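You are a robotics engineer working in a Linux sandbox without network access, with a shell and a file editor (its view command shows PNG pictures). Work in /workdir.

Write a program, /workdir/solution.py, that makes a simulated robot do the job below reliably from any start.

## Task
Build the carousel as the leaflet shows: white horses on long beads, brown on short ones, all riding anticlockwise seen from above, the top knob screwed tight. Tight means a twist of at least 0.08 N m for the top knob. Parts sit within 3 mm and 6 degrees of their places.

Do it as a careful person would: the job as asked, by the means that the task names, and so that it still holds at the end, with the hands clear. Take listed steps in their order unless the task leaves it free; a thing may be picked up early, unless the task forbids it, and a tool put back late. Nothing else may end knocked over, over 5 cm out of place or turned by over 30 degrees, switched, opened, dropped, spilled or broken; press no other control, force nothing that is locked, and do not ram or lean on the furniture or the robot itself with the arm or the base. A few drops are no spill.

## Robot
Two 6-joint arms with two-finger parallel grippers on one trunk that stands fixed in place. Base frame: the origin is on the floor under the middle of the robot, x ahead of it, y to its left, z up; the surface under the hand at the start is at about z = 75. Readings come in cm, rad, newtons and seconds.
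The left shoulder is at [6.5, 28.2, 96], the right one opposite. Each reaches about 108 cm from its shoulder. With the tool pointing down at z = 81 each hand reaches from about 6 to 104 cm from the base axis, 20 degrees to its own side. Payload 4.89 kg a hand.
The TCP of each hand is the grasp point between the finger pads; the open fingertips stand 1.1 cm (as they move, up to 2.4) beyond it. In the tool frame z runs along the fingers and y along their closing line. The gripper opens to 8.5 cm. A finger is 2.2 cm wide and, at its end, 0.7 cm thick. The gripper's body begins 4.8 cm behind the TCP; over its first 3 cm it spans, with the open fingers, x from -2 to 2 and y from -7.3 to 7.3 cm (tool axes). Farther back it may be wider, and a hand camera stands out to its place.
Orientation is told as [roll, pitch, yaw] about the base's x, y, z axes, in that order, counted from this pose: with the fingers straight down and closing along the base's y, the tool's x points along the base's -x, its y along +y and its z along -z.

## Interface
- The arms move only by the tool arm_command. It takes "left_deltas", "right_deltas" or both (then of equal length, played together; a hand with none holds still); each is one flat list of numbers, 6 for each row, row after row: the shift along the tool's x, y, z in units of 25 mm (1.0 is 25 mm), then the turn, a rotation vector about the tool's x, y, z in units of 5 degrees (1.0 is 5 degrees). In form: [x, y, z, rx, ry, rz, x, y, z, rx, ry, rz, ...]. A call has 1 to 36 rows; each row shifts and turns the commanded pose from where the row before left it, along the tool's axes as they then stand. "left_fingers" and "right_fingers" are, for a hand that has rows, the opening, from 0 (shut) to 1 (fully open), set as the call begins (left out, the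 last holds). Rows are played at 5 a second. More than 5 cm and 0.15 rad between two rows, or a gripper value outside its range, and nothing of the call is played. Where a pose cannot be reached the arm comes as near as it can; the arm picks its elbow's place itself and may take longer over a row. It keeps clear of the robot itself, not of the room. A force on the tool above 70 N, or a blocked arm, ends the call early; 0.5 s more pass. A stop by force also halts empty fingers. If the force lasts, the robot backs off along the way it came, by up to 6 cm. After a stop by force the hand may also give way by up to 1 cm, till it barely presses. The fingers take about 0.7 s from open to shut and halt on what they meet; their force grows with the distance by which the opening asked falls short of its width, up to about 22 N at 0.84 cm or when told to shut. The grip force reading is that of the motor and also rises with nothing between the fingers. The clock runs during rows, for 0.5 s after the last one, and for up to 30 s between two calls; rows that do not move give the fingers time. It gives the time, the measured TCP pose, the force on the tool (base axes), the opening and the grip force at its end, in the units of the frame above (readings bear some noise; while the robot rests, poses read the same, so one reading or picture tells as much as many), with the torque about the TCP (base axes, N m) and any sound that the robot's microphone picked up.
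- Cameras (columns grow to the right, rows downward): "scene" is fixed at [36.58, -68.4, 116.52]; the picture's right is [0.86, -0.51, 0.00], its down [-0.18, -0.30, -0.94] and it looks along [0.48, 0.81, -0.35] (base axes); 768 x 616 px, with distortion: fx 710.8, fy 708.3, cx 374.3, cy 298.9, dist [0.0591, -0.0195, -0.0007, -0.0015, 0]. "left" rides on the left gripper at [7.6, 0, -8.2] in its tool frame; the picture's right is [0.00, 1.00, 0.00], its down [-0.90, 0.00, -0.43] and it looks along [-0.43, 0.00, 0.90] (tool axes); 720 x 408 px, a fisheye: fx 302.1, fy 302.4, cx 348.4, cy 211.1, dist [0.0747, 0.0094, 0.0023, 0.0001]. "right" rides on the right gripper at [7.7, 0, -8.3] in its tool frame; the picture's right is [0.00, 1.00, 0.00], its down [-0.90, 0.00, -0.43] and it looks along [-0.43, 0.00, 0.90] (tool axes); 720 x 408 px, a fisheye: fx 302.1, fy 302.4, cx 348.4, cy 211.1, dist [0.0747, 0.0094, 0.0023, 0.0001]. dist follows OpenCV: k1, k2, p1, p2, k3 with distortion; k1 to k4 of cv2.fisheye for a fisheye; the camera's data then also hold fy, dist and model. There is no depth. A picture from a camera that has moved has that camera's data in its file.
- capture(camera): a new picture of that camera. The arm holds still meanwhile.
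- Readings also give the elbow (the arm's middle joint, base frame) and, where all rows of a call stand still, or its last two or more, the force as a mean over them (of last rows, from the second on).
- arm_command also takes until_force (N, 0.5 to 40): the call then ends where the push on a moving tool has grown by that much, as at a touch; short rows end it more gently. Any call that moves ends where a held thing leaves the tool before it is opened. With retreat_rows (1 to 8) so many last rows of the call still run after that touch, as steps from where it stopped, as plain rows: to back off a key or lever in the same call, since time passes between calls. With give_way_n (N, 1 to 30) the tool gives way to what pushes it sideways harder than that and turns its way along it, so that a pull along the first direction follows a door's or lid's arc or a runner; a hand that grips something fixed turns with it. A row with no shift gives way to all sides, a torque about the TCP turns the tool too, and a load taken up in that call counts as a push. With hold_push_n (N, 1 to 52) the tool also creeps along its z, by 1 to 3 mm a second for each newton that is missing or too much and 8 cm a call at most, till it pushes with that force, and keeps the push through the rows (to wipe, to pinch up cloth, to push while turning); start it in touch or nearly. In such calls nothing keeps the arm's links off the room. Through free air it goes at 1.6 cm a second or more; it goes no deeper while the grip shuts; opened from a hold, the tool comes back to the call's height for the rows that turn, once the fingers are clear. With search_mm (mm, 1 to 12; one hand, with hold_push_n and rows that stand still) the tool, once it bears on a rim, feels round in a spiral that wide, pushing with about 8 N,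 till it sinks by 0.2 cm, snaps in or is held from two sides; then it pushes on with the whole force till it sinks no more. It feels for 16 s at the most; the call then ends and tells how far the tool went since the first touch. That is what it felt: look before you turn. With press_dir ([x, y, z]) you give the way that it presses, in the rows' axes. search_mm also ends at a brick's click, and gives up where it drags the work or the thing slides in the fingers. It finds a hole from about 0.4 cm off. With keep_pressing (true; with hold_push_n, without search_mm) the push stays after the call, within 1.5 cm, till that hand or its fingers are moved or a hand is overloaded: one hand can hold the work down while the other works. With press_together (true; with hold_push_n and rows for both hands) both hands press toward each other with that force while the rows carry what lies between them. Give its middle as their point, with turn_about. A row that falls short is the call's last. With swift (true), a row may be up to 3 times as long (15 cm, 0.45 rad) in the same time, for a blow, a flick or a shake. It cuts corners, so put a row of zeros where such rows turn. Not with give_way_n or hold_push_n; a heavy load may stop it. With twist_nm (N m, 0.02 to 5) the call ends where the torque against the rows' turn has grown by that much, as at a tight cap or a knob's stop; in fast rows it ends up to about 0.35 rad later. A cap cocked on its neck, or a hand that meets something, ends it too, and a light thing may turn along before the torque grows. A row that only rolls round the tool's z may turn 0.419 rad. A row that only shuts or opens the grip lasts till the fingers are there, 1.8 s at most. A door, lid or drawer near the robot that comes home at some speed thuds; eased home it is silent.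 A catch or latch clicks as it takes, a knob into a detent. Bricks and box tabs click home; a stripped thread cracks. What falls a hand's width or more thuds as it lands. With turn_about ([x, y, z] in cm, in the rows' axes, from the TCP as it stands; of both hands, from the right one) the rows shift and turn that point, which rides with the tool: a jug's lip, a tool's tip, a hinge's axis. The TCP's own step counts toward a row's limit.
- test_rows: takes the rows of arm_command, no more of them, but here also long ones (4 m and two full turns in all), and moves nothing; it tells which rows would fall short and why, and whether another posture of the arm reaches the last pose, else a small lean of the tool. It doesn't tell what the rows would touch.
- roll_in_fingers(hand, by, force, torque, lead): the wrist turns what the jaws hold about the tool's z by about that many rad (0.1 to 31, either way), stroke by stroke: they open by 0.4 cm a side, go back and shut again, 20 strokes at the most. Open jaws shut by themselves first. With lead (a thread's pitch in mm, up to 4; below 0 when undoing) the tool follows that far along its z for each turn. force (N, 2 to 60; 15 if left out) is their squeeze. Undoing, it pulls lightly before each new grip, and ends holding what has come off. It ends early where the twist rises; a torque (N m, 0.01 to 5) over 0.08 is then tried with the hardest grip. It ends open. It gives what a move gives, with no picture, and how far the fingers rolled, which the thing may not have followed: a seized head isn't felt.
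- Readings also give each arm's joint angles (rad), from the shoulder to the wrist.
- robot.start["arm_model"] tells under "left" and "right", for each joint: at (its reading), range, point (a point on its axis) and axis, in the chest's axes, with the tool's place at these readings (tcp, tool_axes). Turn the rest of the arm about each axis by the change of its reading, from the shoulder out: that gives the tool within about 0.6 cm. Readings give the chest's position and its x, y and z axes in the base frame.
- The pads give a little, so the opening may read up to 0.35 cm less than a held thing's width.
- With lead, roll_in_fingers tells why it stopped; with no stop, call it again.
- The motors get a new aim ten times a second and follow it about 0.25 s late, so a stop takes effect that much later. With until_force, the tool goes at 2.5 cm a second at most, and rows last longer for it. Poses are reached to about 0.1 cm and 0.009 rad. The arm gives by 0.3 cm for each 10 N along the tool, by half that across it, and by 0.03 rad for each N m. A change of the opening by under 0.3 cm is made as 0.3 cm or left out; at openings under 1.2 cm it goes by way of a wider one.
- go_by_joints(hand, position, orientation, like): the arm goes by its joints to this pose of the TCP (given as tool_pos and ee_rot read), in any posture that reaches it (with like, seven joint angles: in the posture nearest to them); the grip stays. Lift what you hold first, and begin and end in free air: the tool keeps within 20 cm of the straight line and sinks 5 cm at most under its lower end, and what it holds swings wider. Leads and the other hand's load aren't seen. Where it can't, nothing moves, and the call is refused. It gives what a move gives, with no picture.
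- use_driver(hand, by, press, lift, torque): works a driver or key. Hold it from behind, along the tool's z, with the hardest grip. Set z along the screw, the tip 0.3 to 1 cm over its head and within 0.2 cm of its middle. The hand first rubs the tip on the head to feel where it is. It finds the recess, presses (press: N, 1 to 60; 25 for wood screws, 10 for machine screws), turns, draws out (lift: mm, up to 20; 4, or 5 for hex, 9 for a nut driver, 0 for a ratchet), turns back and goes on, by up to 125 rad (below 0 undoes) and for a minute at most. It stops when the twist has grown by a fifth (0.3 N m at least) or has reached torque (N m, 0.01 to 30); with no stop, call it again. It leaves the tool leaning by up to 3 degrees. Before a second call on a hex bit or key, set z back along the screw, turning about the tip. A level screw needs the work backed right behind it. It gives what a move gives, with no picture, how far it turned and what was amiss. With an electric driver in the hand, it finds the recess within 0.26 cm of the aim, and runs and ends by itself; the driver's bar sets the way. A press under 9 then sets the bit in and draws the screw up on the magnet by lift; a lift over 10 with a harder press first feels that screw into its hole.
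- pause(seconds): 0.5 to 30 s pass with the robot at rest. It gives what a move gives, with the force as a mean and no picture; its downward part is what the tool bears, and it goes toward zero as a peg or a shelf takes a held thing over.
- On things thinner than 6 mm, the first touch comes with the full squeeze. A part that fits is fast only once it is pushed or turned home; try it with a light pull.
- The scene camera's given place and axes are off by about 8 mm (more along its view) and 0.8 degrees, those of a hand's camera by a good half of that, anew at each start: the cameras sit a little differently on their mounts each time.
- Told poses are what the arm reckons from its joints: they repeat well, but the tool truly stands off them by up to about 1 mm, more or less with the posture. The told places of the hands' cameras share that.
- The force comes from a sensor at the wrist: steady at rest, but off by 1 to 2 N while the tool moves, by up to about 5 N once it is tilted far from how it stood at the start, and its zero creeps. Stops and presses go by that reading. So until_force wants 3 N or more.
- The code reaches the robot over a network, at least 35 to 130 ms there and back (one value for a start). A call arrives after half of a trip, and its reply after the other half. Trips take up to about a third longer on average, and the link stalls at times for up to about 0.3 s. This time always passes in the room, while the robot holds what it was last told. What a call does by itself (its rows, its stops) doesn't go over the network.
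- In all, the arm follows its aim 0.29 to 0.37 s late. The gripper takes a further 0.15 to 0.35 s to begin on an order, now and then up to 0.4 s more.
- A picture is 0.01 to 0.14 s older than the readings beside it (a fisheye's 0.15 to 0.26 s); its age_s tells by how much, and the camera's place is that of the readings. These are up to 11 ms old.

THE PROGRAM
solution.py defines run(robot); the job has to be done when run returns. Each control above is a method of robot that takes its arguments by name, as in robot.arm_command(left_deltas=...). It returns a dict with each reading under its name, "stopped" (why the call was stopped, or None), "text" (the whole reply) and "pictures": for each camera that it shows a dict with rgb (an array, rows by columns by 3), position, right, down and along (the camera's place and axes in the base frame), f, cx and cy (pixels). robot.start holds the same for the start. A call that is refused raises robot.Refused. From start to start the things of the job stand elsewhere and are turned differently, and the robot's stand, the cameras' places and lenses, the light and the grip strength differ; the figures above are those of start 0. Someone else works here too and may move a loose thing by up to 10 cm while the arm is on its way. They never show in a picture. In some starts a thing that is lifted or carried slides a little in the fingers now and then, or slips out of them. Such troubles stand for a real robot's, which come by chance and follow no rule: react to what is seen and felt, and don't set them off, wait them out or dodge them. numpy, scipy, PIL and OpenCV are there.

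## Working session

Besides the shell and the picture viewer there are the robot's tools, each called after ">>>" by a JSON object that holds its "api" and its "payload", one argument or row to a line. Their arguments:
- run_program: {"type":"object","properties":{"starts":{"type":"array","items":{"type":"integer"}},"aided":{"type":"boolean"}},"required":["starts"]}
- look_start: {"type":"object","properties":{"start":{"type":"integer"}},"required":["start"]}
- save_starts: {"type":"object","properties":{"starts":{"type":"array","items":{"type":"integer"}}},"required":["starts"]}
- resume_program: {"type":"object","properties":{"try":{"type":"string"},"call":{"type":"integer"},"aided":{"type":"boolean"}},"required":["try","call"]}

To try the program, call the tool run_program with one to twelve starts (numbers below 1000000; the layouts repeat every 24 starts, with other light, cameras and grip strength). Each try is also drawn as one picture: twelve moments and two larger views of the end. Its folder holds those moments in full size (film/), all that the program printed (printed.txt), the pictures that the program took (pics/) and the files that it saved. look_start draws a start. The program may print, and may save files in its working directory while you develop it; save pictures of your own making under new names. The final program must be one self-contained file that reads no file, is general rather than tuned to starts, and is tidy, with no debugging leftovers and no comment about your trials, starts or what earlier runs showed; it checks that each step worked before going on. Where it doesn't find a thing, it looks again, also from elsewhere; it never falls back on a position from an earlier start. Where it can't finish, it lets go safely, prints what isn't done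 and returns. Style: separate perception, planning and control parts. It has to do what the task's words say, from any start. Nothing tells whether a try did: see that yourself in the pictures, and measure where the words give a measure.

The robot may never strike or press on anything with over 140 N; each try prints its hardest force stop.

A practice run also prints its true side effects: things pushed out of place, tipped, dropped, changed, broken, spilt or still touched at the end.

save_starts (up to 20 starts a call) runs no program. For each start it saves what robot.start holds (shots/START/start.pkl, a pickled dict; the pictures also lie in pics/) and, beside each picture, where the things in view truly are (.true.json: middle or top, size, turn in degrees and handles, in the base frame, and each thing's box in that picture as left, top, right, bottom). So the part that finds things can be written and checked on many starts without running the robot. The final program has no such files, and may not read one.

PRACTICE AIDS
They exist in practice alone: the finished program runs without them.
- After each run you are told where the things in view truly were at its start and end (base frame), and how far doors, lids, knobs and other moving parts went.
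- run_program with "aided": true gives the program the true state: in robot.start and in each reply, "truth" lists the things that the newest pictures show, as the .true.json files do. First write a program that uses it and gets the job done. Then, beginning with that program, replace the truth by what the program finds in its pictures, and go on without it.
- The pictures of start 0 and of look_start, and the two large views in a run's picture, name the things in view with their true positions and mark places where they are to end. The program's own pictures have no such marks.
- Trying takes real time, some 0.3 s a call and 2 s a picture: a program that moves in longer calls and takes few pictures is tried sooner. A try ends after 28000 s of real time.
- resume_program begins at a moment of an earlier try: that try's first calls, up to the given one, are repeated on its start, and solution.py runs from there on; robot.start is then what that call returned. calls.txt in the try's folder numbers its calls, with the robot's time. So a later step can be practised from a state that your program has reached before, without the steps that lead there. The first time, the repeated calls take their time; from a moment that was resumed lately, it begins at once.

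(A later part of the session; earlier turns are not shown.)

```bash
cd /workdir; cat src/60_control.py src/65_builder.py
```

```text
# =============================================================================
# CONTROL: one arm's moves
# =============================================================================

class Trouble(Exception):
    """A step did not go as planned."""


class Mislaid(Trouble):
    """Things on the table may no longer be where they were seen."""


@dataclass
class Load:
    thing: Thing
    pinch: Pinch
    in_hand: np.ndarray
    width: float


class Hand:
    """Drives one arm, and keeps track of its commanded pose (the aim) and of what it holds."""

    def __init__(self, robot, side):
        self.robot, self.side, self.reading = robot, side, robot.start
        self.aim, self.load, self.mount = self.pose, None, None

    def read(self, name):
        return np.array(self.reading[f"{self.side}_{name}"])

    @property
    def pose(self):
        return frame(self.read("tool_pos"), Rotation.from_euler("xyz", self.read("ee_rot")).as_matrix() @ TOOL_DOWN)

    @property
    def width(self):
        return float(self.read("grip_width"))

    def follow(self, poses, opening=None, **options):
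        """Play the poses as rows; tells why the arm stopped early, or None."""
        poses = np.concatenate([[self.aim], poses])
        steps = inverse(poses[:-1]) @ poses[1:]
        rows = np.c_[origin(steps) / 2.5, np.degrees(rotation_vector(steps[:, :3, :3])) / 5]
        if opening is not None:
            options[f"{self.side}_fingers"] = float(np.clip(opening / FULL_OPENING, 0, 1))
        for first in range(0, len(rows), 36):
            self.reading = self.robot.arm_command(**{f"{self.side}_deltas": rows[first:first + 36].ravel().tolist()}, **options)
            if self.reading["stopped"]:
                break
        short = np.linalg.norm(origin(self.pose) - origin(poses[-1])) > 0.7
        show(self, poses, options)  # DEV
        stopped = self.reading["stopped"] or ("fell short" if short else None)
        drift = 1.0 if stopped or "hold_push_n" in options else min(0.7, 0.15 + 0.05 * np.abs(rows).sum())
        self.aim = between(poses[-1], self.pose, drift)
        if self.load:
            self.feel_load(doubtful=stopped and "until_force" not in options)
        return stopped

    def feel_load(self, doubtful):
        """Keep the held part's pose up to date, and notice when it is gone."""
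        load, self.load = self.load, None
        if doubtful or self.width < load.width - 0.35:
            self.set_opening(0)
            if self.width < 0.35:
                raise Mislaid(f"the {load.thing.kind.name} slipped out of the fingers")
        load.thing.pose, load.width, self.load = self.pose @ load.in_hand, self.width, load

    def move(self, goal, step=2.0, **options):
        return self.follow(straight(self.aim, goal, step), **options)

    def shift(self, offset, step=2.0, **options):
        return self.move(shifted(self.aim, offset), step, **options)

    def trim(self, goal, point=(0, 0, 0), within=0.04):
        """Take out the arm's tracking error at a point that rides with the tool."""
        for _ in range(3):
            error = (apply(goal, [point]) - apply(self.pose, [point]))[0]
            if np.linalg.norm(error * (1, 1, 0.5)) < within:
                break
            self.shift(error)

    def lower(self, goal, force=5):
        """Go down to a pose and a little beyond it, slowly at the end, till something pushes back."""
        near = shifted(goal, UP * min(0.5, self.aim[2, 3] - goal[2, 3]))
        self.follow(np.concatenate([straight(self.aim, near, 0.5), straight(near, shifted(goal, -0.2 * UP), 0.12)]), until_force=force)

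    def set_opening(self, opening):
        self.follow([self.aim], opening)

    def pinch(self, width):
        """Shut the fingers; tells whether they hold something of this width."""
        self.set_opening(0)
        return abs(self.width - width + 0.05) < 0.4 + 0.04 * width

    def release(self, opening):
        self.load = None
        self.set_opening(opening)

    def rest(self):
        self.reading = self.robot.pause(seconds=0.5)

    def look(self):
        self.rest()
        picture = self.robot.capture(camera=self.side)["pictures"][self.side]
        keep(self, picture)  # DEV
        return View(picture, self.pose, self.width, np.eye(4) if self.mount is None else self.mount)
# =============================================================================
# CONTROL: looking over the table, and moving parts about on it
# =============================================================================

class Workshop:
    """Both hands and the world that they work in."""

    def __init__(self, robot):
        self.hands = {side: Hand(robot, side) for side in SIDES}
        self.world, self.shunned, self.doubted = None, [], []

    def missing(self):
        return [kind for kind in LOOSE_KINDS if sum(thing.kind is kind for thing in self.world.things) < kind.count]

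    def tour(self, hand, vary):
        """Pictures from one hand's survey stations; the first tour also finds how its camera sits."""
        views = []
        for pose in survey_stations(hand.side, vary):
            hand.follow(swinging(hand.side, hand.aim, pose), FULL_OPENING)
            views.append(hand.look())
        hand.follow(swinging(hand.side, hand.aim, station(hand.side, *PARKED)))
        if hand.mount is None:
            hand.mount = find_mount(views)
            for view in views:
                view.camera = view.told @ hand.mount
        return views

    def survey(self):
        """Find everything on the table anew, from further places if something doesn't show."""
        for hand in self.hands.values():
            if self.world:
                self.park(hand)
            else:
                hand.follow(swinging(hand.side, hand.aim, station(hand.side, *ASIDE)))
        views = []
        for _ in range(2):
            vary = bool(self.world or views)
            views += [view for hand in self.hands.values() for view in self.tour(hand, vary)]
            self.world = self.world or find_board(views)
            if self.world:
                find_leaflet(self.world, views)
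                if self.world.of(DECK, loose=False):
                    find_deck_again(self.world, views)
                find_parts(self.world, views)
                note_world(self)  # DEV
                if not self.missing():
                    return
        if not self.world:
            raise Trouble("the base is not to be seen")

    def shape_of(self, hand, opening=0.0):
        """The balls that fill a hand and its load, and the things that they aren't to be tested against."""
        balls = gripper_balls(max(opening, hand.width))
        if not hand.load:
            return balls, []
        return np.vstack([balls, load_balls(hand.load.thing.kind, hand.load.in_hand)]), [hand.load.thing]

    def travel(self, hand, goal, opening=None):
        route = find_route(self.world, hand.side, hand.aim, goal, *self.shape_of(hand, opening or 0.0))
        if route is None:
            raise Trouble("the arm has no free way")
        if hand.follow(route, opening):
            raise Mislaid("the arm was stopped on its way")

    def park(self, hand):
        goal = station(hand.side, *PARKED)
        for _ in range(4):
            if np.linalg.norm(origin(hand.aim) - origin(goal)) < 1:
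                return
            try:
                self.travel(hand, goal)
            except Trouble:
                hand.shift(5 * unit(UP - axis(hand.aim, 2)), until_force=12)

    def reach_for(self, grasp):
        """With the other hand out of the way, bring a hand to the start of a grasp's way in."""
        for hand in self.hands.values():
            if hand.side != grasp.side:
                self.park(hand)
        hand = self.hands[grasp.side]
        self.travel(hand, shifted(grasp.tool, grasp.way), grasp.opening)
        return hand

    def grip(self, hand, tool, grasp):
        """Go in along a grasp's way and shut the fingers; backs out if they meet anything else."""
        outside = shifted(tool, grasp.way)
        hand.move(outside)
        blocked = hand.move(tool, 0.5, until_force=5)
        if not blocked:
            hand.trim(tool, within=0.08)
            if hand.pinch(grasp.pinch.width):
                return
        hand.release(grasp.opening)
        hand.move(outside)
        raise Mislaid("the fingers met something" if blocked else "the fingers didn't close on the part")

    def fetch(self, plan):
        """Pick up a plan's part, and give the hand that holds it."""
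        thing, grasp = plan.thing, plan.grasp
        log("FETCH", thing.kind.name, thing.middle, grasp.side, angles(grasp.tool), f"w {grasp.pinch.width:.1f} open {grasp.opening:.1f} cost {grasp.cost:.1f}", grasp.way)  # DEV
        thing.pose = plan.pose
        self.shunned.append(grasp.tool)
        hand = self.reach_for(grasp)
        view = hand.look()
        pose = examine(self.world, thing, view)
        gone = [t for t in strayed(self.world, view, thing.middle) if all(np.linalg.norm(t.middle - p) > 1 for p in self.doubted)]
        self.doubted += [t.middle for t in gone]
        if pose is None or gone:
            raise Mislaid("a part is no longer where it was seen")
        before, thing.pose = Thing(thing.kind, thing.pose), pose
        if np.linalg.norm(thing.middle - before.middle) > 0.6 or thing.kind.turn_between(pose, before.pose) > 0.2:
            raise Trouble("a part stands differently than it seemed")
        tool = pose @ inverse(before.pose) @ grasp.tool
        if thing.kind.round and thing.upright:
            tool = shifted(grasp.tool, thing.middle - before.middle)
        self.grip(hand, tool, grasp)
        self.shunned.pop()
        in_hand = inverse(hand.pose) @ pose
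        hand.load = Load(thing, grasp.pinch, shifted(in_hand, -apply(in_hand, [grasp.pinch.centre])[0] * (0, 1, 0)), hand.width)
        hand.shift(LIFT * UP, 0.9)
        return hand

    def check_load(self, hand, view):
        """Measure the held part; tells whether it sits about as it was thought to."""
        load = hand.load
        in_hand = measure_held(view, load.thing.kind, load.pinch, load.in_hand)
        if in_hand is None:
            return False
        before, load.in_hand = Thing(load.thing.kind, view.tool @ load.in_hand), in_hand
        load.thing.pose = view.tool @ in_hand
        return (np.linalg.norm(load.thing.middle - before.middle) < 0.5
                and angle_between(axis(load.thing.pose, 2), axis(before.pose, 2)) < 0.12)

    def choose_drop(self, hand, *destination):
        load = hand.load
        drops = find_drops(self.world, hand.side, load.thing, load.in_hand, load.width, *destination)
        if not drops:
            raise Trouble("the part can't be set down as it is held")
        return best_drop(hand.side, hand.aim, drops)[0]

    def let_go(self, hand, drop):
        hand.release(drop.opening)
        hand.shift(drop.way, 1.2)

    def set_aside(self, hand):
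        """Put the held part on a free place."""
        thing = hand.load.thing
        self.check_load(hand, hand.look())
        for _ in range(3):
            drop = self.choose_drop(hand, *spare_places(self.world, thing))
            log("ASIDE", thing.kind.name, origin(drop.part), angles(drop.tool), f"cost {drop.cost:.1f}")  # DEV
            self.travel(hand, shifted(drop.tool, drop.rise * UP))
            if self.check_load(hand, hand.look()):
                break
        tool = holding_upright(drop.tool, hand.load.in_hand, thing.kind, drop.part)
        hand.move(shifted(tool, drop.rise * UP))
        hand.lower(tool, force=4)
        if hand.pose[2, 3] > tool[2, 3] + 0.6:
            hand.shift(LIFT * UP)
            raise Mislaid("something is on the free place")
        thing.pose = shifted(thing.pose, UP * (drop.part[2, 3] - thing.pose[2, 3]))
        thing.pose = frame(origin(thing.pose), (tool @ hand.load.in_hand)[:3, :3])
        self.let_go(hand, drop)

    def empty_hands(self):
        """Put down whatever is held: on a free place, or else straight below; tells whether its place is known."""
        known = True
        for hand in self.hands.values():
            for _ in range(2):
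                with contextlib.suppress(Trouble):
                    if hand.load:
                        self.set_aside(hand)
            with contextlib.suppress(Trouble):
                if hand.load:
                    known = False
                    hand.shift(UP * (TABLE_TOP - hand.aim[2, 3]), 0.4, until_force=4)
                    hand.release(hand.width + 1.4)
                    hand.shift(4.5 * UP)
        return known
```

```bash
cd /workdir; cat src/70_job.py
```

```text
# =============================================================================
# CONTROL: the leaflet's steps
# =============================================================================

ENTRY_GAP, HEADING_TOLERANCE = 0.25, np.radians(2.5)
KNOB_GRIP, KNOB_OPENING, KNOB_TRAVEL, TIGHT = 2.9, 4.3, 0.65, 0.105


class Builder(Workshop):
    """Puts the carousel together."""

    def turn_deck(self, angle):
        while abs(angle) > 0.06:
            drag = plan_drag(self.world, angle)
            if drag is None:
                raise Trouble("no pole can be reached to turn the deck")
            log("DRAG", drag.socket, drag.grasp.side, angles(drag.grasp.tool), np.degrees([drag.angle, angle]), drag.follow, f"cost {drag.grasp.cost:.1f}")  # DEV
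            hand, before = self.reach_for(drag.grasp), self.world.socket(drag.socket)
            if measure_deck(self.world, hand.look()) is None:
                raise Mislaid("the deck isn't as it was left")
            now = self.world.socket(drag.socket)
            self.grip(hand, shifted(drag.grasp.tool, origin(now) - origin(before)), drag.grasp)
            turn = drag.angle - bearing(axis(inverse(before) @ now, 0))
            steps = np.linspace(0, turn, 2 + int(abs(turn) / 0.07))[1:]
            blocked = hand.follow(drag_poses(self.world, drag.socket, hand.aim, steps, drag.follow), until_force=8)
            pole = apply(hand.pose, [UP * (fingertip(hand.width) - drag.grasp.pinch.depth)])[0]
            hand.release(drag.grasp.opening)
            self.world.move_carousel(turn=wrap(bearing(pole - self.world.centre) - bearing(axis(now, 0))))
            hand.shift(way_out(self.world, hand.side, hand.aim, drag.grasp.opening)[1], 1.2)
            if blocked:
                raise Mislaid("the deck doesn't turn freely")
            angle -= drag.angle

    def line_up(self, hand, socket):
        """See the held part and its entry in one picture; gives the drop and the entry."""
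        kind = hand.load.thing.kind
        for attempt in range(4):
            drop = self.choose_drop(hand, *seats_for(self.world, kind, socket))
            places = standoffs(shifted(drop.tool, drop.rise * UP), kind)
            places = places[clearances(self.world, hand.side, places, *self.shape_of(hand)).min(1) > 0.15]
            if not len(places):
                break
            log("LINE UP", kind.name, socket, angles(drop.tool), f"cost {drop.cost:.1f} open {drop.opening:.1f}", drop.way, len(places))  # DEV
            self.travel(hand, places[attempt // 2 % len(places)])
            view = hand.look()
            steady = self.check_load(hand, view)
            entry = measure_entry(self.world, view, kind, socket)
            if entry is None and attempt >= 2:
                entry = origin(self.world.seat(kind, socket)) + (MATINGS[kind].entry - MATINGS[kind].seat) * UP
            if steady and entry is not None:
                return drop, entry
        raise Mislaid(f"the {kind.name} can't be lined up")

    def thread(self, hand, tool, entry, attempt):
        """Feel for the entry from this pose over it; tells whether the part went in."""
        mating = MATINGS[hand.load.thing.kind]
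        mouth = apply(hand.load.in_hand, [mating.mouth * UP])[0]
        for offset in dither(tool, attempt):
            hand.move(shifted(tool, offset), 0.6)
            hand.trim(shifted(tool, offset), mouth)
            hand.shift(-(ENTRY_GAP + mating.lead) * UP, 0.12, until_force=4)
            depth = entry[2] - apply(hand.pose, [mouth])[0, 2]
            log("   peck", offset, f"depth {depth:.2f}", apply(hand.pose, [mouth])[0] - entry)  # DEV
            if depth > mating.lead - 0.3:
                return True
            hand.shift(UP * (tool[2, 3] - hand.aim[2, 3]))
        return False

    def slide_home(self, hand, home):
        """Lower a threaded part to its seat, easing it sideways where it binds; tells whether it got there."""
        for _ in range(4):
            free = hand.read("force")
            if not hand.move(shifted(home, 0.3 * UP), 0.5, until_force=5):
                hand.trim(shifted(home, 0.3 * UP), within=0.06)
                hand.lower(home)
            log("   home", origin(hand.pose) - origin(home))  # DEV
            if hand.pose[2, 3] < home[2, 3] + 0.3:
                return True
            ease = 0.07 * unit((hand.read("force") - free) * (1, 1, 0))
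            home = shifted(home, ease)
            hand.shift(0.3 * UP + ease)
        return False

    def put_on(self, hand, socket):
        """Bring the held part to its seat, let go of it and see that it is there."""
        load, kind = hand.load, hand.load.thing.kind
        mating = MATINGS[kind]
        for attempt in range(4):
            drop, entry = self.line_up(hand, socket)
            seat = self.world.seat(kind, socket)
            home = holding_upright(drop.tool, load.in_hand, kind, seat)
            hover = shifted(home, entry + HOVER * UP - origin(seat))
            self.travel(hand, hover)
            if self.thread(hand, shifted(hover, (ENTRY_GAP - HOVER - mating.mouth) * UP), entry, attempt) and self.slide_home(hand, home):
                break
            hand.move(hover, 1.0)
        else:
            raise Trouble(f"the {kind.name} doesn't go on")
        self.let_go(hand, drop)
        load.thing.pose = home @ load.in_hand
        self.world.mount(load.thing, socket)
        if not self.is_seated(hand, load, drop, socket):
            self.world.unmount(load.thing, socket)
            self.survey()
            if kind not in self.missing():
                raise Trouble(f"the {kind.name} didn't stay on")
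            self.world.things.append(load.thing)
            self.world.mount(load.thing, socket)

    def is_seated(self, hand, load, drop, socket):
        """Look at a part just put on, from farther off if need be, and turn a horse that heads askew."""
        thing, backed = load.thing, False
        for _ in range(4):
            view = hand.look()
            if socket is not None or thing.kind is DECK:
                measure_deck(self.world, view, doubt=0.08)
            result = measure_seated(self.world, view, thing)
            if result.support < TRUSTED - 0.08 or result.pose[2, 3] > thing.pose[2, 3] + 0.35:
                if backed:
                    return False
                backed = True
                self.travel(hand, shifted(hand.aim, 3 * unit(UP - axis(hand.aim, 2))))
                continue
            askew = 0.0 if thing.kind.round else bearing(axis(inverse(thing.pose) @ result.pose, 0))
            if abs(askew) < HEADING_TOLERANCE:
                break
            log("   STRAIGHTEN", np.degrees(askew))  # DEV
            tool = turned(thing.pose, origin(thing.pose), about(UP, askew)) @ inverse(load.in_hand)
            self.grip(hand, tool, Grasp(hand.side, load.pinch, tool, drop.opening, 0.0, drop.way))
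            hand.follow(circling(hand.aim, origin(thing.pose), -askew))
            self.let_go(hand, drop)
        return True

    def make_room(self, kind):
        """Move a part of this kind, or one that stands by it, to where it is easy to take."""
        things = self.world.of(kind)
        plans = [plan_staging(self.world, thing, self.shunned) for thing in things if kind not in (POLE, DECK, CANOPY)]
        plan = min(filter(None, plans), key=lambda entry: entry.cost, default=None)
        plan = plan or next(filter(None, (plan_staging(self.world, thing, self.shunned) for thing in neighbours(self.world, things))), None)
        if plan is None:
            self.shunned.clear()
            raise Mislaid(f"no {kind.name} can be taken")
        self.set_aside(self.fetch(plan))

    def persist(self, step, tries):
        """Repeat a step till it tells that it is done, tidying up after each trouble."""
        last = None
        for _ in range(tries):
            try:
                if step():
                    return
            except Trouble as trouble:
                log("TROUBLE", type(trouble).__name__, trouble)  # DEV
                last = trouble
                if not self.empty_hands() or isinstance(trouble, Mislaid):
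                    self.survey()
        raise Trouble(str(last or "a step makes no headway"))

    def clear_the_way(self):
        def step():
            plan = plan_clearing(self.world, self.shunned)
            if plan:
                self.set_aside(self.fetch(plan))
            return plan is None
        with contextlib.suppress(Trouble):
            self.persist(step, 10)

    def install(self, kind, socket=None):
        def step():
            if not self.world.of(kind):
                raise Mislaid(f"no {kind.name} is to be seen")
            plan = plan_mating(self.world, kind, socket, self.shunned)
            if plan is None:
                self.make_room(kind)
            elif plan.turn:
                self.turn_deck(plan.turn)
            else:
                self.put_on(self.fetch(plan), socket)
            return len(self.world.of(kind, loose=False)) > count
        count = len(self.world.of(kind, loose=False))
        self.persist(lambda: len(self.world.of(kind, loose=False)) > count or step(), 12)

    def fill_sockets(self, level):
        """Give each socket its pole, its bead or its horse, while the deck is turned on anticlockwise."""
        order, self.world.turn_to_come = plan_round(self.world)
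        for socket in order:
            self.install(STACKS[socket][level], socket)

    def finish_turn(self):
        """Bring the deck near the angle that the horses' headings were set for."""
        with contextlib.suppress(Trouble):
            self.persist(lambda: abs(self.world.turn_to_come) < 0.85 or self.turn_deck(self.world.turn_to_come), 3)

    def twist(self, hand, angle, press, step=0.1, **options):
        """Turn the gripped knob, pressing it lightly down."""
        down = (hand.aim[:3, :3].T @ -UP).tolist()
        return hand.follow(circling(hand.aim, self.world.centre, angle, step), hold_push_n=press, press_dir=down, **options)

    def grip_knob(self, hand, tool):
        """Swing the open fingers round the knob to a pose and shut them; gives the reading of a light press."""
        hand.release(KNOB_OPENING)
        swing = wrap(bearing(axis(tool, 2)) - bearing(axis(hand.aim, 2)))
        hand.follow(turned(tool, self.world.centre, about(UP, np.linspace(-swing, 0, 2 + int(abs(swing) / 0.13)))))
        hand.trim(tool, within=0.1)
        press = float(np.clip(hand.read("force")[2] + 2.0, 1.0, 6.0))
        if not hand.pinch(KNOB.pinches[0].width):
            raise Trouble("the knob isn't on the spindle")
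        return press

    def holding_twist(self, hand, tool):
        """How hard the knob resists a slow turn: the torque under load less that with open fingers."""
        press, loaded, free = self.grip_knob(hand, tool), [], []
        for angle in (-0.1, -0.04, -0.04, -0.04):
            self.twist(hand, angle, press, 0.03)
            loaded.append(hand.read("torque")[2])
            hand.rest()
            loaded.append(hand.read("torque")[2])
        hand.release(KNOB_OPENING)
        for _ in range(6):
            hand.rest()
            free.append(hand.read("torque")[2])
        log("   TWIST", np.array(loaded), np.array(free), np.mean(loaded[2:]) - np.mean(free))  # DEV
        return np.mean(loaded[2:]) - np.mean(free)

    def screw_knob(self):
        """Turn the knob clockwise, stroke by stroke, till it is tight."""
        top = self.world.seat(KNOB)[2, 3] + KNOB_GRIP
        side, first, last = plan_strokes(self.world, top)
        hand = self.reach_for(Grasp(side, KNOB.pinches[0], knob_tool(self.world, first, top), KNOB_OPENING, 0.0, 4 * UP))
        measure_spindle(self.world, hand.look())
        hand.move(knob_tool(self.world, first, top), 0.5, until_force=6)
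        height, usual, twists = top, [[], [], []], [0.0]
        for _ in range(int(12 * 2 * np.pi / (first - last))):
            press, before = self.grip_knob(hand, knob_tool(self.world, first, height)), hand.pose[2, 3]
            for readings in usual:
                stopped = self.twist(hand, (last - first) / len(usual), press, twist_nm=0.2)
                torque = hand.read("torque")[2]
                resists = stopped or len(readings) > 0 and torque > np.median(readings) + 0.08
                if resists:
                    break
                readings.append(torque)
            height = np.clip(height + hand.pose[2, 3] - before, top - KNOB_TRAVEL, top)
            log("   stroke", f"height {height:.2f} press {press:.1f}", [float(r[-1]) for r in usual if r], resists)  # DEV
            if resists:
                twists.append(self.holding_twist(hand, knob_tool(self.world, (first + last) / 2, height)))
                if twists[-1] > TIGHT + 0.02 or min(twists[-2:]) > TIGHT - 0.02:
                    hand.shift(4 * UP)
                    return
        raise Trouble("the knob doesn't come tight")

    def steps(self):
        """The leaflet's steps in their order, each with its name."""
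        return [("finding the parts", self.survey),
                ("the deck", lambda: (self.clear_the_way(), self.install(DECK))),
                ("the column", lambda: (self.clear_the_way(), self.install(COLUMN))),
                ("the poles", lambda: self.fill_sockets(0)),
                ("the beads", lambda: self.fill_sockets(1)),
                ("the horses", lambda: (self.fill_sockets(2), self.finish_turn())),
                ("the canopy", lambda: self.install(CANOPY)),
                ("the top knob", lambda: self.install(KNOB)),
                ("screwing the knob tight", self.screw_knob)]

    def stand_clear(self):
        self.empty_hands()
        for hand in self.hands.values() if self.world else ():
            if hand.width < KNOB_OPENING - 1:
                hand.release(hand.width + 1.2)
            self.park(hand)


def run(robot):
    builder = Builder(robot)
    steps = builder.steps()
    attach(builder, robot)  # DEV
    try:
        while steps:
            steps[0][1]()
            steps.pop(0)
            note_world(builder)  # DEV
        print("The carousel is built and its knob is tight.")
    except (Trouble, robot.Refused) as trouble:
        print(f"Stopped: {trouble}. Not done: {', '.join(name for name, _ in steps)}.")
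    builder.stand_clear()
```

```bash
cd /workdir; cat src/30_camera.py src/35_fit.py
```

```text
# =============================================================================
# PERCEPTION: pictures, the camera's mount and colours
# =============================================================================

LENS_RADIUS = 365
WORK_AREA = np.stack(np.meshgrid(np.arange(64, 97, 0.7), np.arange(-36, 37, 0.7), [BOARD_TOP]), -1).reshape(-1, 3)
COLOURS = {  # ranges of hue (degrees), saturation and brightness
    "blue": ((112, 134), (0.5, 9), (-9, 9)),
    "teal": ((148, 166), (0.65, 9), (-9, 9)),
    "purple": ((30, 56), (0.3, 9), (-9, 9)),
    "red": ((-39, -25), (0.7, 9), (-9, 9)),
    "brown": ((-58, -46), (0.45, 1.0), (-9, -0.35)),
    "wood": ((-72, -58), (0.3, 0.75), (-0.65, 9)),
    "gold": ((-78, -63), (0.7, 9), (-9, 9)),
    "yellow": ((-87, -79), (1.0, 9), (-9, 9)),
    "white": ((-90, -50), (0.095, 0.2), (-0.3, 9)),
    "steel": ((-180, 180), (0.001, 0.3), (-9, 9)),
}


class View:
    """A picture of a hand's fisheye camera, with the pose of the hand that took it."""

    def __init__(self, picture, tool, opening, mount=np.eye(4)):
        self.rgb, self.tool, self.opening = np.asarray(picture["rgb"]), tool, opening
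        self.focal, self.centre = np.array([picture["f"], picture["fy"]]), np.array([picture["cx"], picture["cy"]])
        self.lens = np.r_[1.0, picture["dist"][:4]]
        axes = Rotation.from_matrix(np.stack([picture["right"], picture["down"], picture["along"]], 1))
        self.told = frame(picture["position"], axes.as_matrix())
        self.camera = self.told @ mount
        self.gripper = gripper_balls(opening)
        self.gripper = self.gripper[self.gripper[:, 0] < 2.5]
        self.shades = {}

    @property
    def eye(self):
        return origin(self.camera)

    def bent(self, angle):
        return angle * np.polynomial.polynomial.polyval(angle ** 2, self.lens)

    def project(self, points):
        local = (points - self.eye) @ self.camera[:3, :3]
        across = np.hypot(local[..., 0], local[..., 1]) + 1e-9
        scale = self.bent(np.arctan2(across, local[..., 2])) / across
        return self.centre + self.focal * local[..., :2] * scale[..., None]

    def local_rays(self, pixels):
        flat = (pixels - self.centre) / self.focal
        angles = np.linspace(0, 1.6, 2000)
        angle = np.interp(np.linalg.norm(flat, axis=-1), self.bent(angles), angles)[..., None]
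        return np.concatenate([unit(flat) * np.sin(angle), np.cos(angle)], -1)

    def in_frame(self, pixels):
        inside = ((pixels > 1) & (pixels < np.array(self.rgb.shape[1::-1]) - 2)).all(-1)
        return inside & (np.linalg.norm(pixels - self.centre, axis=-1) < LENS_RADIUS)

    def behind_fingers(self, points):
        """Which of the points (n, 3) the hand hides."""
        centres = apply(self.tool, self.gripper[:, :3]) - self.eye
        reach = np.linalg.norm(points - self.eye, axis=1)[:, None]
        along = np.minimum(unit(points - self.eye) @ centres.T, reach)
        gaps = (centres ** 2).sum(1) - 2 * along * (unit(points - self.eye) @ centres.T) + along ** 2
        return (gaps < self.gripper[:, 3] ** 2).any(1)

    def clear(self):
        """Mask of the pixels that show the room and not the hand or the lens's rim."""
        pixels = np.stack(np.meshgrid(np.arange(self.rgb.shape[1]), np.arange(self.rgb.shape[0])), -1)
        mask = self.in_frame(pixels).astype(np.uint8)
        centres = apply(self.tool, self.gripper[:, :3])
        sizes = 1.15 * self.focal[0] * self.gripper[:, 3] / np.linalg.norm(centres - self.eye, axis=1)
        for (u, v), size in zip(np.clip(self.project(centres), -2000, 2000), sizes):
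            cv2.circle(mask, (int(u), int(v)), int(size + 1), 0, -1)
        return mask

    def lookup(self, points):
        """Flat indices of the pixels nearest to points, and which of them are in clear view."""
        pixels = np.clip(self.project(points) + 0.5, 0, np.array(self.rgb.shape[1::-1]) - 1).astype(np.int32)
        index = pixels[..., 1] * self.rgb.shape[1] + pixels[..., 0]
        return index, self.clear.ravel()[index] > 0

    def tints(self):
        """Brightness, red-green and blue-yellow of each pixel, as log ratios to the board's colour."""
        logs = np.log(cv2.GaussianBlur(self.rgb.astype(np.float32), (0, 0), 0.8) + 12)
        tints = logs @ np.array([[1 / 3, 1, -0.5], [1 / 3, -1, -0.5], [1 / 3, 0, 1]], np.float32)
        index, seen = self.lookup(WORK_AREA)
        values = tints.reshape(-1, 3)[index[seen]] if seen.sum() > 50 else tints[self.clear > 0]
        trials = values[::len(values) // 200 + 1]
        near = (np.abs(trials[:, None] - values[None, ::4]) < (0.25, 0.05, 0.05)).all(2)
        greyness = np.exp(-np.maximum(0, -0.25 - trials[:, 2]) * 5 - np.maximum(0, -0.1 - trials[:, 1]) * 20)
        return tints - np.median(values[::4][near[np.argmax(near.sum(1) * greyness)]], axis=0)

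    def shade(self, colour):
        """How well each pixel matches a colour, from 0 to 1."""
        if colour == "striped":
            return np.maximum(self.shade("red"), self.shade("white"))
        if colour not in self.shades:
            brightness, a, b = np.moveaxis(self.tints, -1, 0)
            saturation = np.hypot(a, b) + 1e-3
            hues, saturations, brightnesses = COLOURS[colour]
            ramps = ((np.degrees(np.arctan2(b, a)), hues, 2.5 + 1.5 / saturation),
                     (np.log(saturation), np.log(saturations, dtype=np.float32), 0.45), (brightness, brightnesses, 0.25))
            self.shades[colour] = np.prod([np.clip(1 + np.minimum(value - low, high - value) / soft, 0, 1)
                                           for value, (low, high), soft in ramps], 0)
        return self.shades[colour]

    def slopes(self):
        smooth = cv2.GaussianBlur(self.rgb.astype(np.float32), (0, 0), 0.6)
        return cv2.Scharr(smooth, -1, 1, 0, scale=1 / 32), cv2.Scharr(smooth, -1, 0, 1, scale=1 / 32)


def find_mount(views):
    """How a camera truly sits against its told pose, from features matched between its pictures."""
    features = []
    for view in views:
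        grey = cv2.createCLAHE(2.0, (6, 4)).apply(cv2.cvtColor(view.rgb, cv2.COLOR_RGB2GRAY))
        sift = cv2.SIFT_create(1500, contrastThreshold=0.02, enable_precise_upscale=True)
        points, marks = sift.detectAndCompute(grey, cv2.erode(view.clear, np.ones((25, 25), np.uint8)))
        features.append((view.local_rays(np.array([p.pt for p in points])), np.sqrt(marks / marks.sum(1, keepdims=True))))
    pairs, rays = [], []
    for i, j in itertools.combinations(range(len(views)), 2):
        likeness = features[i][1] @ features[j][1].T
        best, ranked = likeness.argmax(1), np.sort(likeness, 1)
        good = (likeness.argmax(0)[best] == np.arange(len(best))) & (1 - ranked[:, -1] < 0.7 * (1 - ranked[:, -2]))
        pairs += [(i, j)] * good.sum()
        rays += list(zip(features[i][0][good], features[j][0][best[good]]))
    pairs, rays, told = np.array(pairs), np.array(rays), np.array([view.told for view in views])

    def mount(x):
        return frame(x[:3], rotation_of(x[3:]))

    def misses(x):
        cameras = (told @ mount(x))[pairs]
        lines = np.einsum("nkij,nkj->nki", cameras[..., :3, :3], rays)
        normals = np.cross((origin(cameras[:, 1]) - origin(cameras[:, 0]))[:, None], lines)
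        return views[0].focal[0] * (normals[:, 0] * lines[:, 1]).sum(1) / np.sqrt((normals ** 2).sum((1, 2)))

    x, usual = np.zeros(6), np.repeat([1.0, 0.02], 3)
    for scale, cut in ((3, 15), (1, 4), (0.4, 2)):
        kept = np.abs(misses(x)) < cut
        x = least_squares(lambda x: np.r_[misses(x)[kept], 0.4 * x / usual], x, loss="cauchy", f_scale=scale, x_scale=usual).x
    return mount(x)
# =============================================================================
# PERCEPTION: fitting a part's shape to the edges in pictures
# =============================================================================

def pierced(solids, pose, eye, points, near, far, depth):
    """Which rays from eye through points go deeper than depth into a solid, between near and far beyond the points."""
    points, eye = apply(inverse(pose), points), apply(inverse(pose), [eye])
    rays = unit(points - eye) + 1e-9
    hit = np.zeros(len(points), bool)
    for solid in solids:
        ends = np.sort([(solid.low - points) / rays, (solid.high - points) / rays], axis=0)
        first, last = np.maximum(ends[0].max(1), near), np.minimum(ends[1].min(1), far)
        rows = np.nonzero((first < last) & ~hit)[0]
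        if len(rows):
            steps = np.linspace(first[rows], last[rows], 3 + min(int((last - first)[rows].max() / 0.12), 60), axis=1)
            hit[rows] = (solid.distance(points[rows, None] + steps[..., None] * rays[rows, None]) < -depth).any(1)
    return hit


def unhidden(view, thing, points, others):
    """Which points of a thing are in the picture, with neither the hand nor another thing before them."""
    seen = view.in_frame(view.project(points)) & ~view.behind_fingers(points)
    for other in others:
        lines = np.array([thing.middle, other.middle]) - view.eye
        cones = np.arcsin(np.minimum(1.0, (thing.kind.radius, other.kind.radius) / np.linalg.norm(lines, axis=1)))
        if other is not thing and seen.any() and (angle_between(*lines) < cones.sum() or cones.max() > 1.5):
            reach = np.linalg.norm(points[seen] - view.eye, axis=1)
            seen[seen] = ~pierced(other.kind.solids, other.pose, view.eye, points[seen], -reach, -0.3, -0.03)
    return seen


@dataclass
class Trace:
    """Places on a part's edges as one view shows them, each with the nearby edges of the picture."""
    pixels: np.ndarray
    normals: np.ndarray
    outer: np.ndarray       # on the outline against another colour
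    levers: np.ndarray      # pixels along the normal for each unit of the pose's six freedoms
    offsets: np.ndarray     # of the picture's edges along the normal
    weights: np.ndarray


def visible_edges(view, thing, others):
    """Points, tangents and outward directions of the edges in view; their colours, and which are outlines."""
    eye = apply(inverse(thing.pose), [view.eye])[0]
    spacing = 3.5 * np.linalg.norm(eye - thing.kind.middle) / view.focal[0]
    parts = [solid.edges(eye, spacing) for solid in thing.kind.solids]
    colours = np.repeat([solid.colour for solid in thing.kind.solids], [len(part) for part in parts])
    edges = np.concatenate(parts)
    points, tangents, outward = apply(thing.pose, edges[:, 0]), *(unit(edges[:, i]) @ thing.pose[:3, :3].T for i in (1, 2))
    across = np.cross(tangents, unit(points - view.eye))
    seen = (np.linalg.norm(across, axis=1) > 0.3) & unhidden(view, thing, points, others)
    across = unit(across) * np.sign((across * outward).sum(1))[:, None]
    seen[seen] = ~pierced(thing.kind.solids, thing.pose, view.eye, points[seen], -99, -0.1, 0.035)
    outer = seen.copy()
    for colour in set(colours):
        alike, rows = [s for s in thing.kind.solids if s.colour == colour], np.nonzero(seen & (colours == colour))[0]
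        beside = edges[rows, 0] + 0.2 * unit(edges[rows, 2])
        seen[rows] = np.min([solid.distance(beside) for solid in alike], 0) > 0.16
        close, far = (pierced(alike, thing.pose, view.eye, points[rows] + gap * across[rows], -99, 99, 0.0)
                      for gap in (0.035, 0.7 * spacing))
        outer[rows] = ~far
        seen[rows] &= far | ~close
    return points[seen], across[seen], colours[seen], outer[seen]


def trace(view, thing, others, pivot, spread, wide):
    points, across, colours, outer = visible_edges(view, thing, others)
    if len(points) < 4:
        return None
    pixels = view.project(points)
    rates = (view.project(points[:, None] + 0.01 * np.eye(3)) - pixels[:, None]) / 0.01
    tangents = unit(np.einsum("ni,nij->nj", np.cross(across, points - view.eye), rates))
    normals = tangents[:, ::-1] * (1, -1)
    normals *= np.sign(np.einsum("ni,nij,nj->n", across, rates, normals))[:, None]
    pull = np.einsum("nij,nj->ni", rates, normals)
    levers = np.c_[pull @ pivot[:3, :3], np.cross(points - origin(pivot), pull) @ pivot[:3, :3]] * spread

    reach = int(np.clip(2.7 * np.linalg.norm(levers, axis=1).max() * wide, 3, 50)) + 3
    steps = np.arange(-reach, reach + 0.1, 0.5)
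    spots = (pixels[:, None] + steps[:, None] * normals[:, None]).astype(np.float32)
    slopes = np.stack([cv2.remap(image, spots, None, cv2.INTER_CUBIC) for image in view.slopes], -1)
    steep, askew = (((slopes * way[:, None, None]).sum(-1) ** 2).sum(-1) for way in (normals, tangents))
    slope = np.sqrt(steep)
    shade = np.zeros_like(slope)
    for colour in set(colours):
        shade[colours == colour] = cv2.remap(view.shade(colour), spots[colours == colour], None, cv2.INTER_LINEAR)
    inside = np.maximum(np.roll(shade, 3, 1), np.roll(shade, 6, 1))
    outside = np.minimum(np.roll(shade, -4, 1), np.roll(shade, -7, 1))
    fitting = np.where(outer[:, None], (0.12 + 0.88 * inside) * (1 - 0.6 * outside), 0.05 + 0.45 * np.maximum(inside, outside))
    before, after = np.roll(slope, 1, 1), np.roll(slope, -1, 1)
    peak = (slope > before) & (slope >= after) & (np.abs(steps) <= reach - 3)
    weights = peak * fitting * steep / (steep + 25) * np.clip(1.2 - 2 * askew / (steep + 1), 0, 1)
    offsets = steps + 0.25 * (after - before) / np.maximum(2 * slope - before - after, 1e-6)
    best = np.argsort(-weights, 1)[:, :6]
    return Trace(pixels, normals, outer, levers, np.take_along_axis(offsets, best, 1), np.take_along_axis(weights, best, 1))


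def best_shift(traces, start, wide):
    """The change of pose, in units of its spread, that lays the traces best on the picture's edges."""
    levers, offsets, weights = (np.concatenate([getattr(t, name) for t in traces]) for name in ("levers", "offsets", "weights"))
    worth = min(1.0, 80 / len(levers))

    def matches(shifts, blur, rows=slice(None)):
        return weights[rows] * np.exp(-0.5 * ((offsets[rows] - ((shifts - start) @ levers[rows].T)[..., None]) / blur) ** 2)

    def scores(shifts, blur, rows=slice(None)):
        return matches(shifts, blur, rows).max(2).mean(1) * len(levers) * worth - 0.5 * (shifts ** 2).sum(1)

    blur, shifts = 1.3, start[None]
    if wide:
        blur = max(1.3, 0.3 * np.median(np.linalg.norm(levers, axis=1)))
        trials = 1.2 * RANDOM.normal(size=(900, 6)) * np.abs(levers).any(0)
        shifts = np.vstack([start, trials[np.argsort(-scores(trials, blur, slice(None, None, len(levers) // 200 + 1)))[:12]]])
    for blur in np.geomspace(blur, 0.7, 10):
        shares = matches(shifts, blur)
        shares *= worth / blur ** 2 / (0.35 + shares.sum(2, keepdims=True))
        stiffness = np.einsum("sn,ni,nj->sij", shares.sum(2), levers, levers, optimize=True) + np.eye(6)
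        pull = (shares * (offsets + (levers @ start)[:, None])).sum(2) @ levers
        shifts = np.linalg.solve(stiffness, pull[..., None])[..., 0]
    return shifts[np.argmax(scores(shifts, 0.9))]


@dataclass
class Fit:
    pose: np.ndarray
    support: float = 0.0    # share of the part's visible edges that the pictures bear out
    seen: float = 0.0       # how much of its edges is in view

    def __str__(self):  # DEV
        return f"[sup {self.support:.2f} n {self.seen:.0f}]"  # DEV


def fit(thing, views, others, pivot, spread):
    """The pose near the thing's own that suits the views; spread is its freedom along and about the pivot's axes."""
    trial, shift = Thing(thing.kind, thing.pose), np.zeros(6)
    others = [other for other in others if other is not thing]
    for wide in (True, False, False):
        traces = [t for t in (trace(view, trial, others, pivot, spread, wide) for view in views) if t]
        if not traces:
            return Fit(thing.pose)
        last, shift = shift, best_shift(traces, shift, wide)
        trial.pose = pivot @ frame((shift * spread)[:3], rotation_of((shift * spread)[3:])) @ inverse(pivot) @ thing.pose
        if not wide and max(np.abs(t.levers @ (shift - last)).max() for t in traces) < 0.7:
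            break
    outer = np.concatenate([t.outer for t in traces])
    misses = np.concatenate([t.offsets - (t.levers @ (shift - last))[:, None] for t in traces])
    strengths = np.minimum(1.0, np.concatenate([t.weights for t in traces]) / np.where(outer, 0.5, 0.25)[:, None])
    hits, counts = (strengths * np.exp(-(misses / 1.3) ** 4)).max(1), np.where(outer, 1.0, 0.5)
    return Fit(trial.pose, hits @ counts / (counts.sum() + 2), counts.sum())
```

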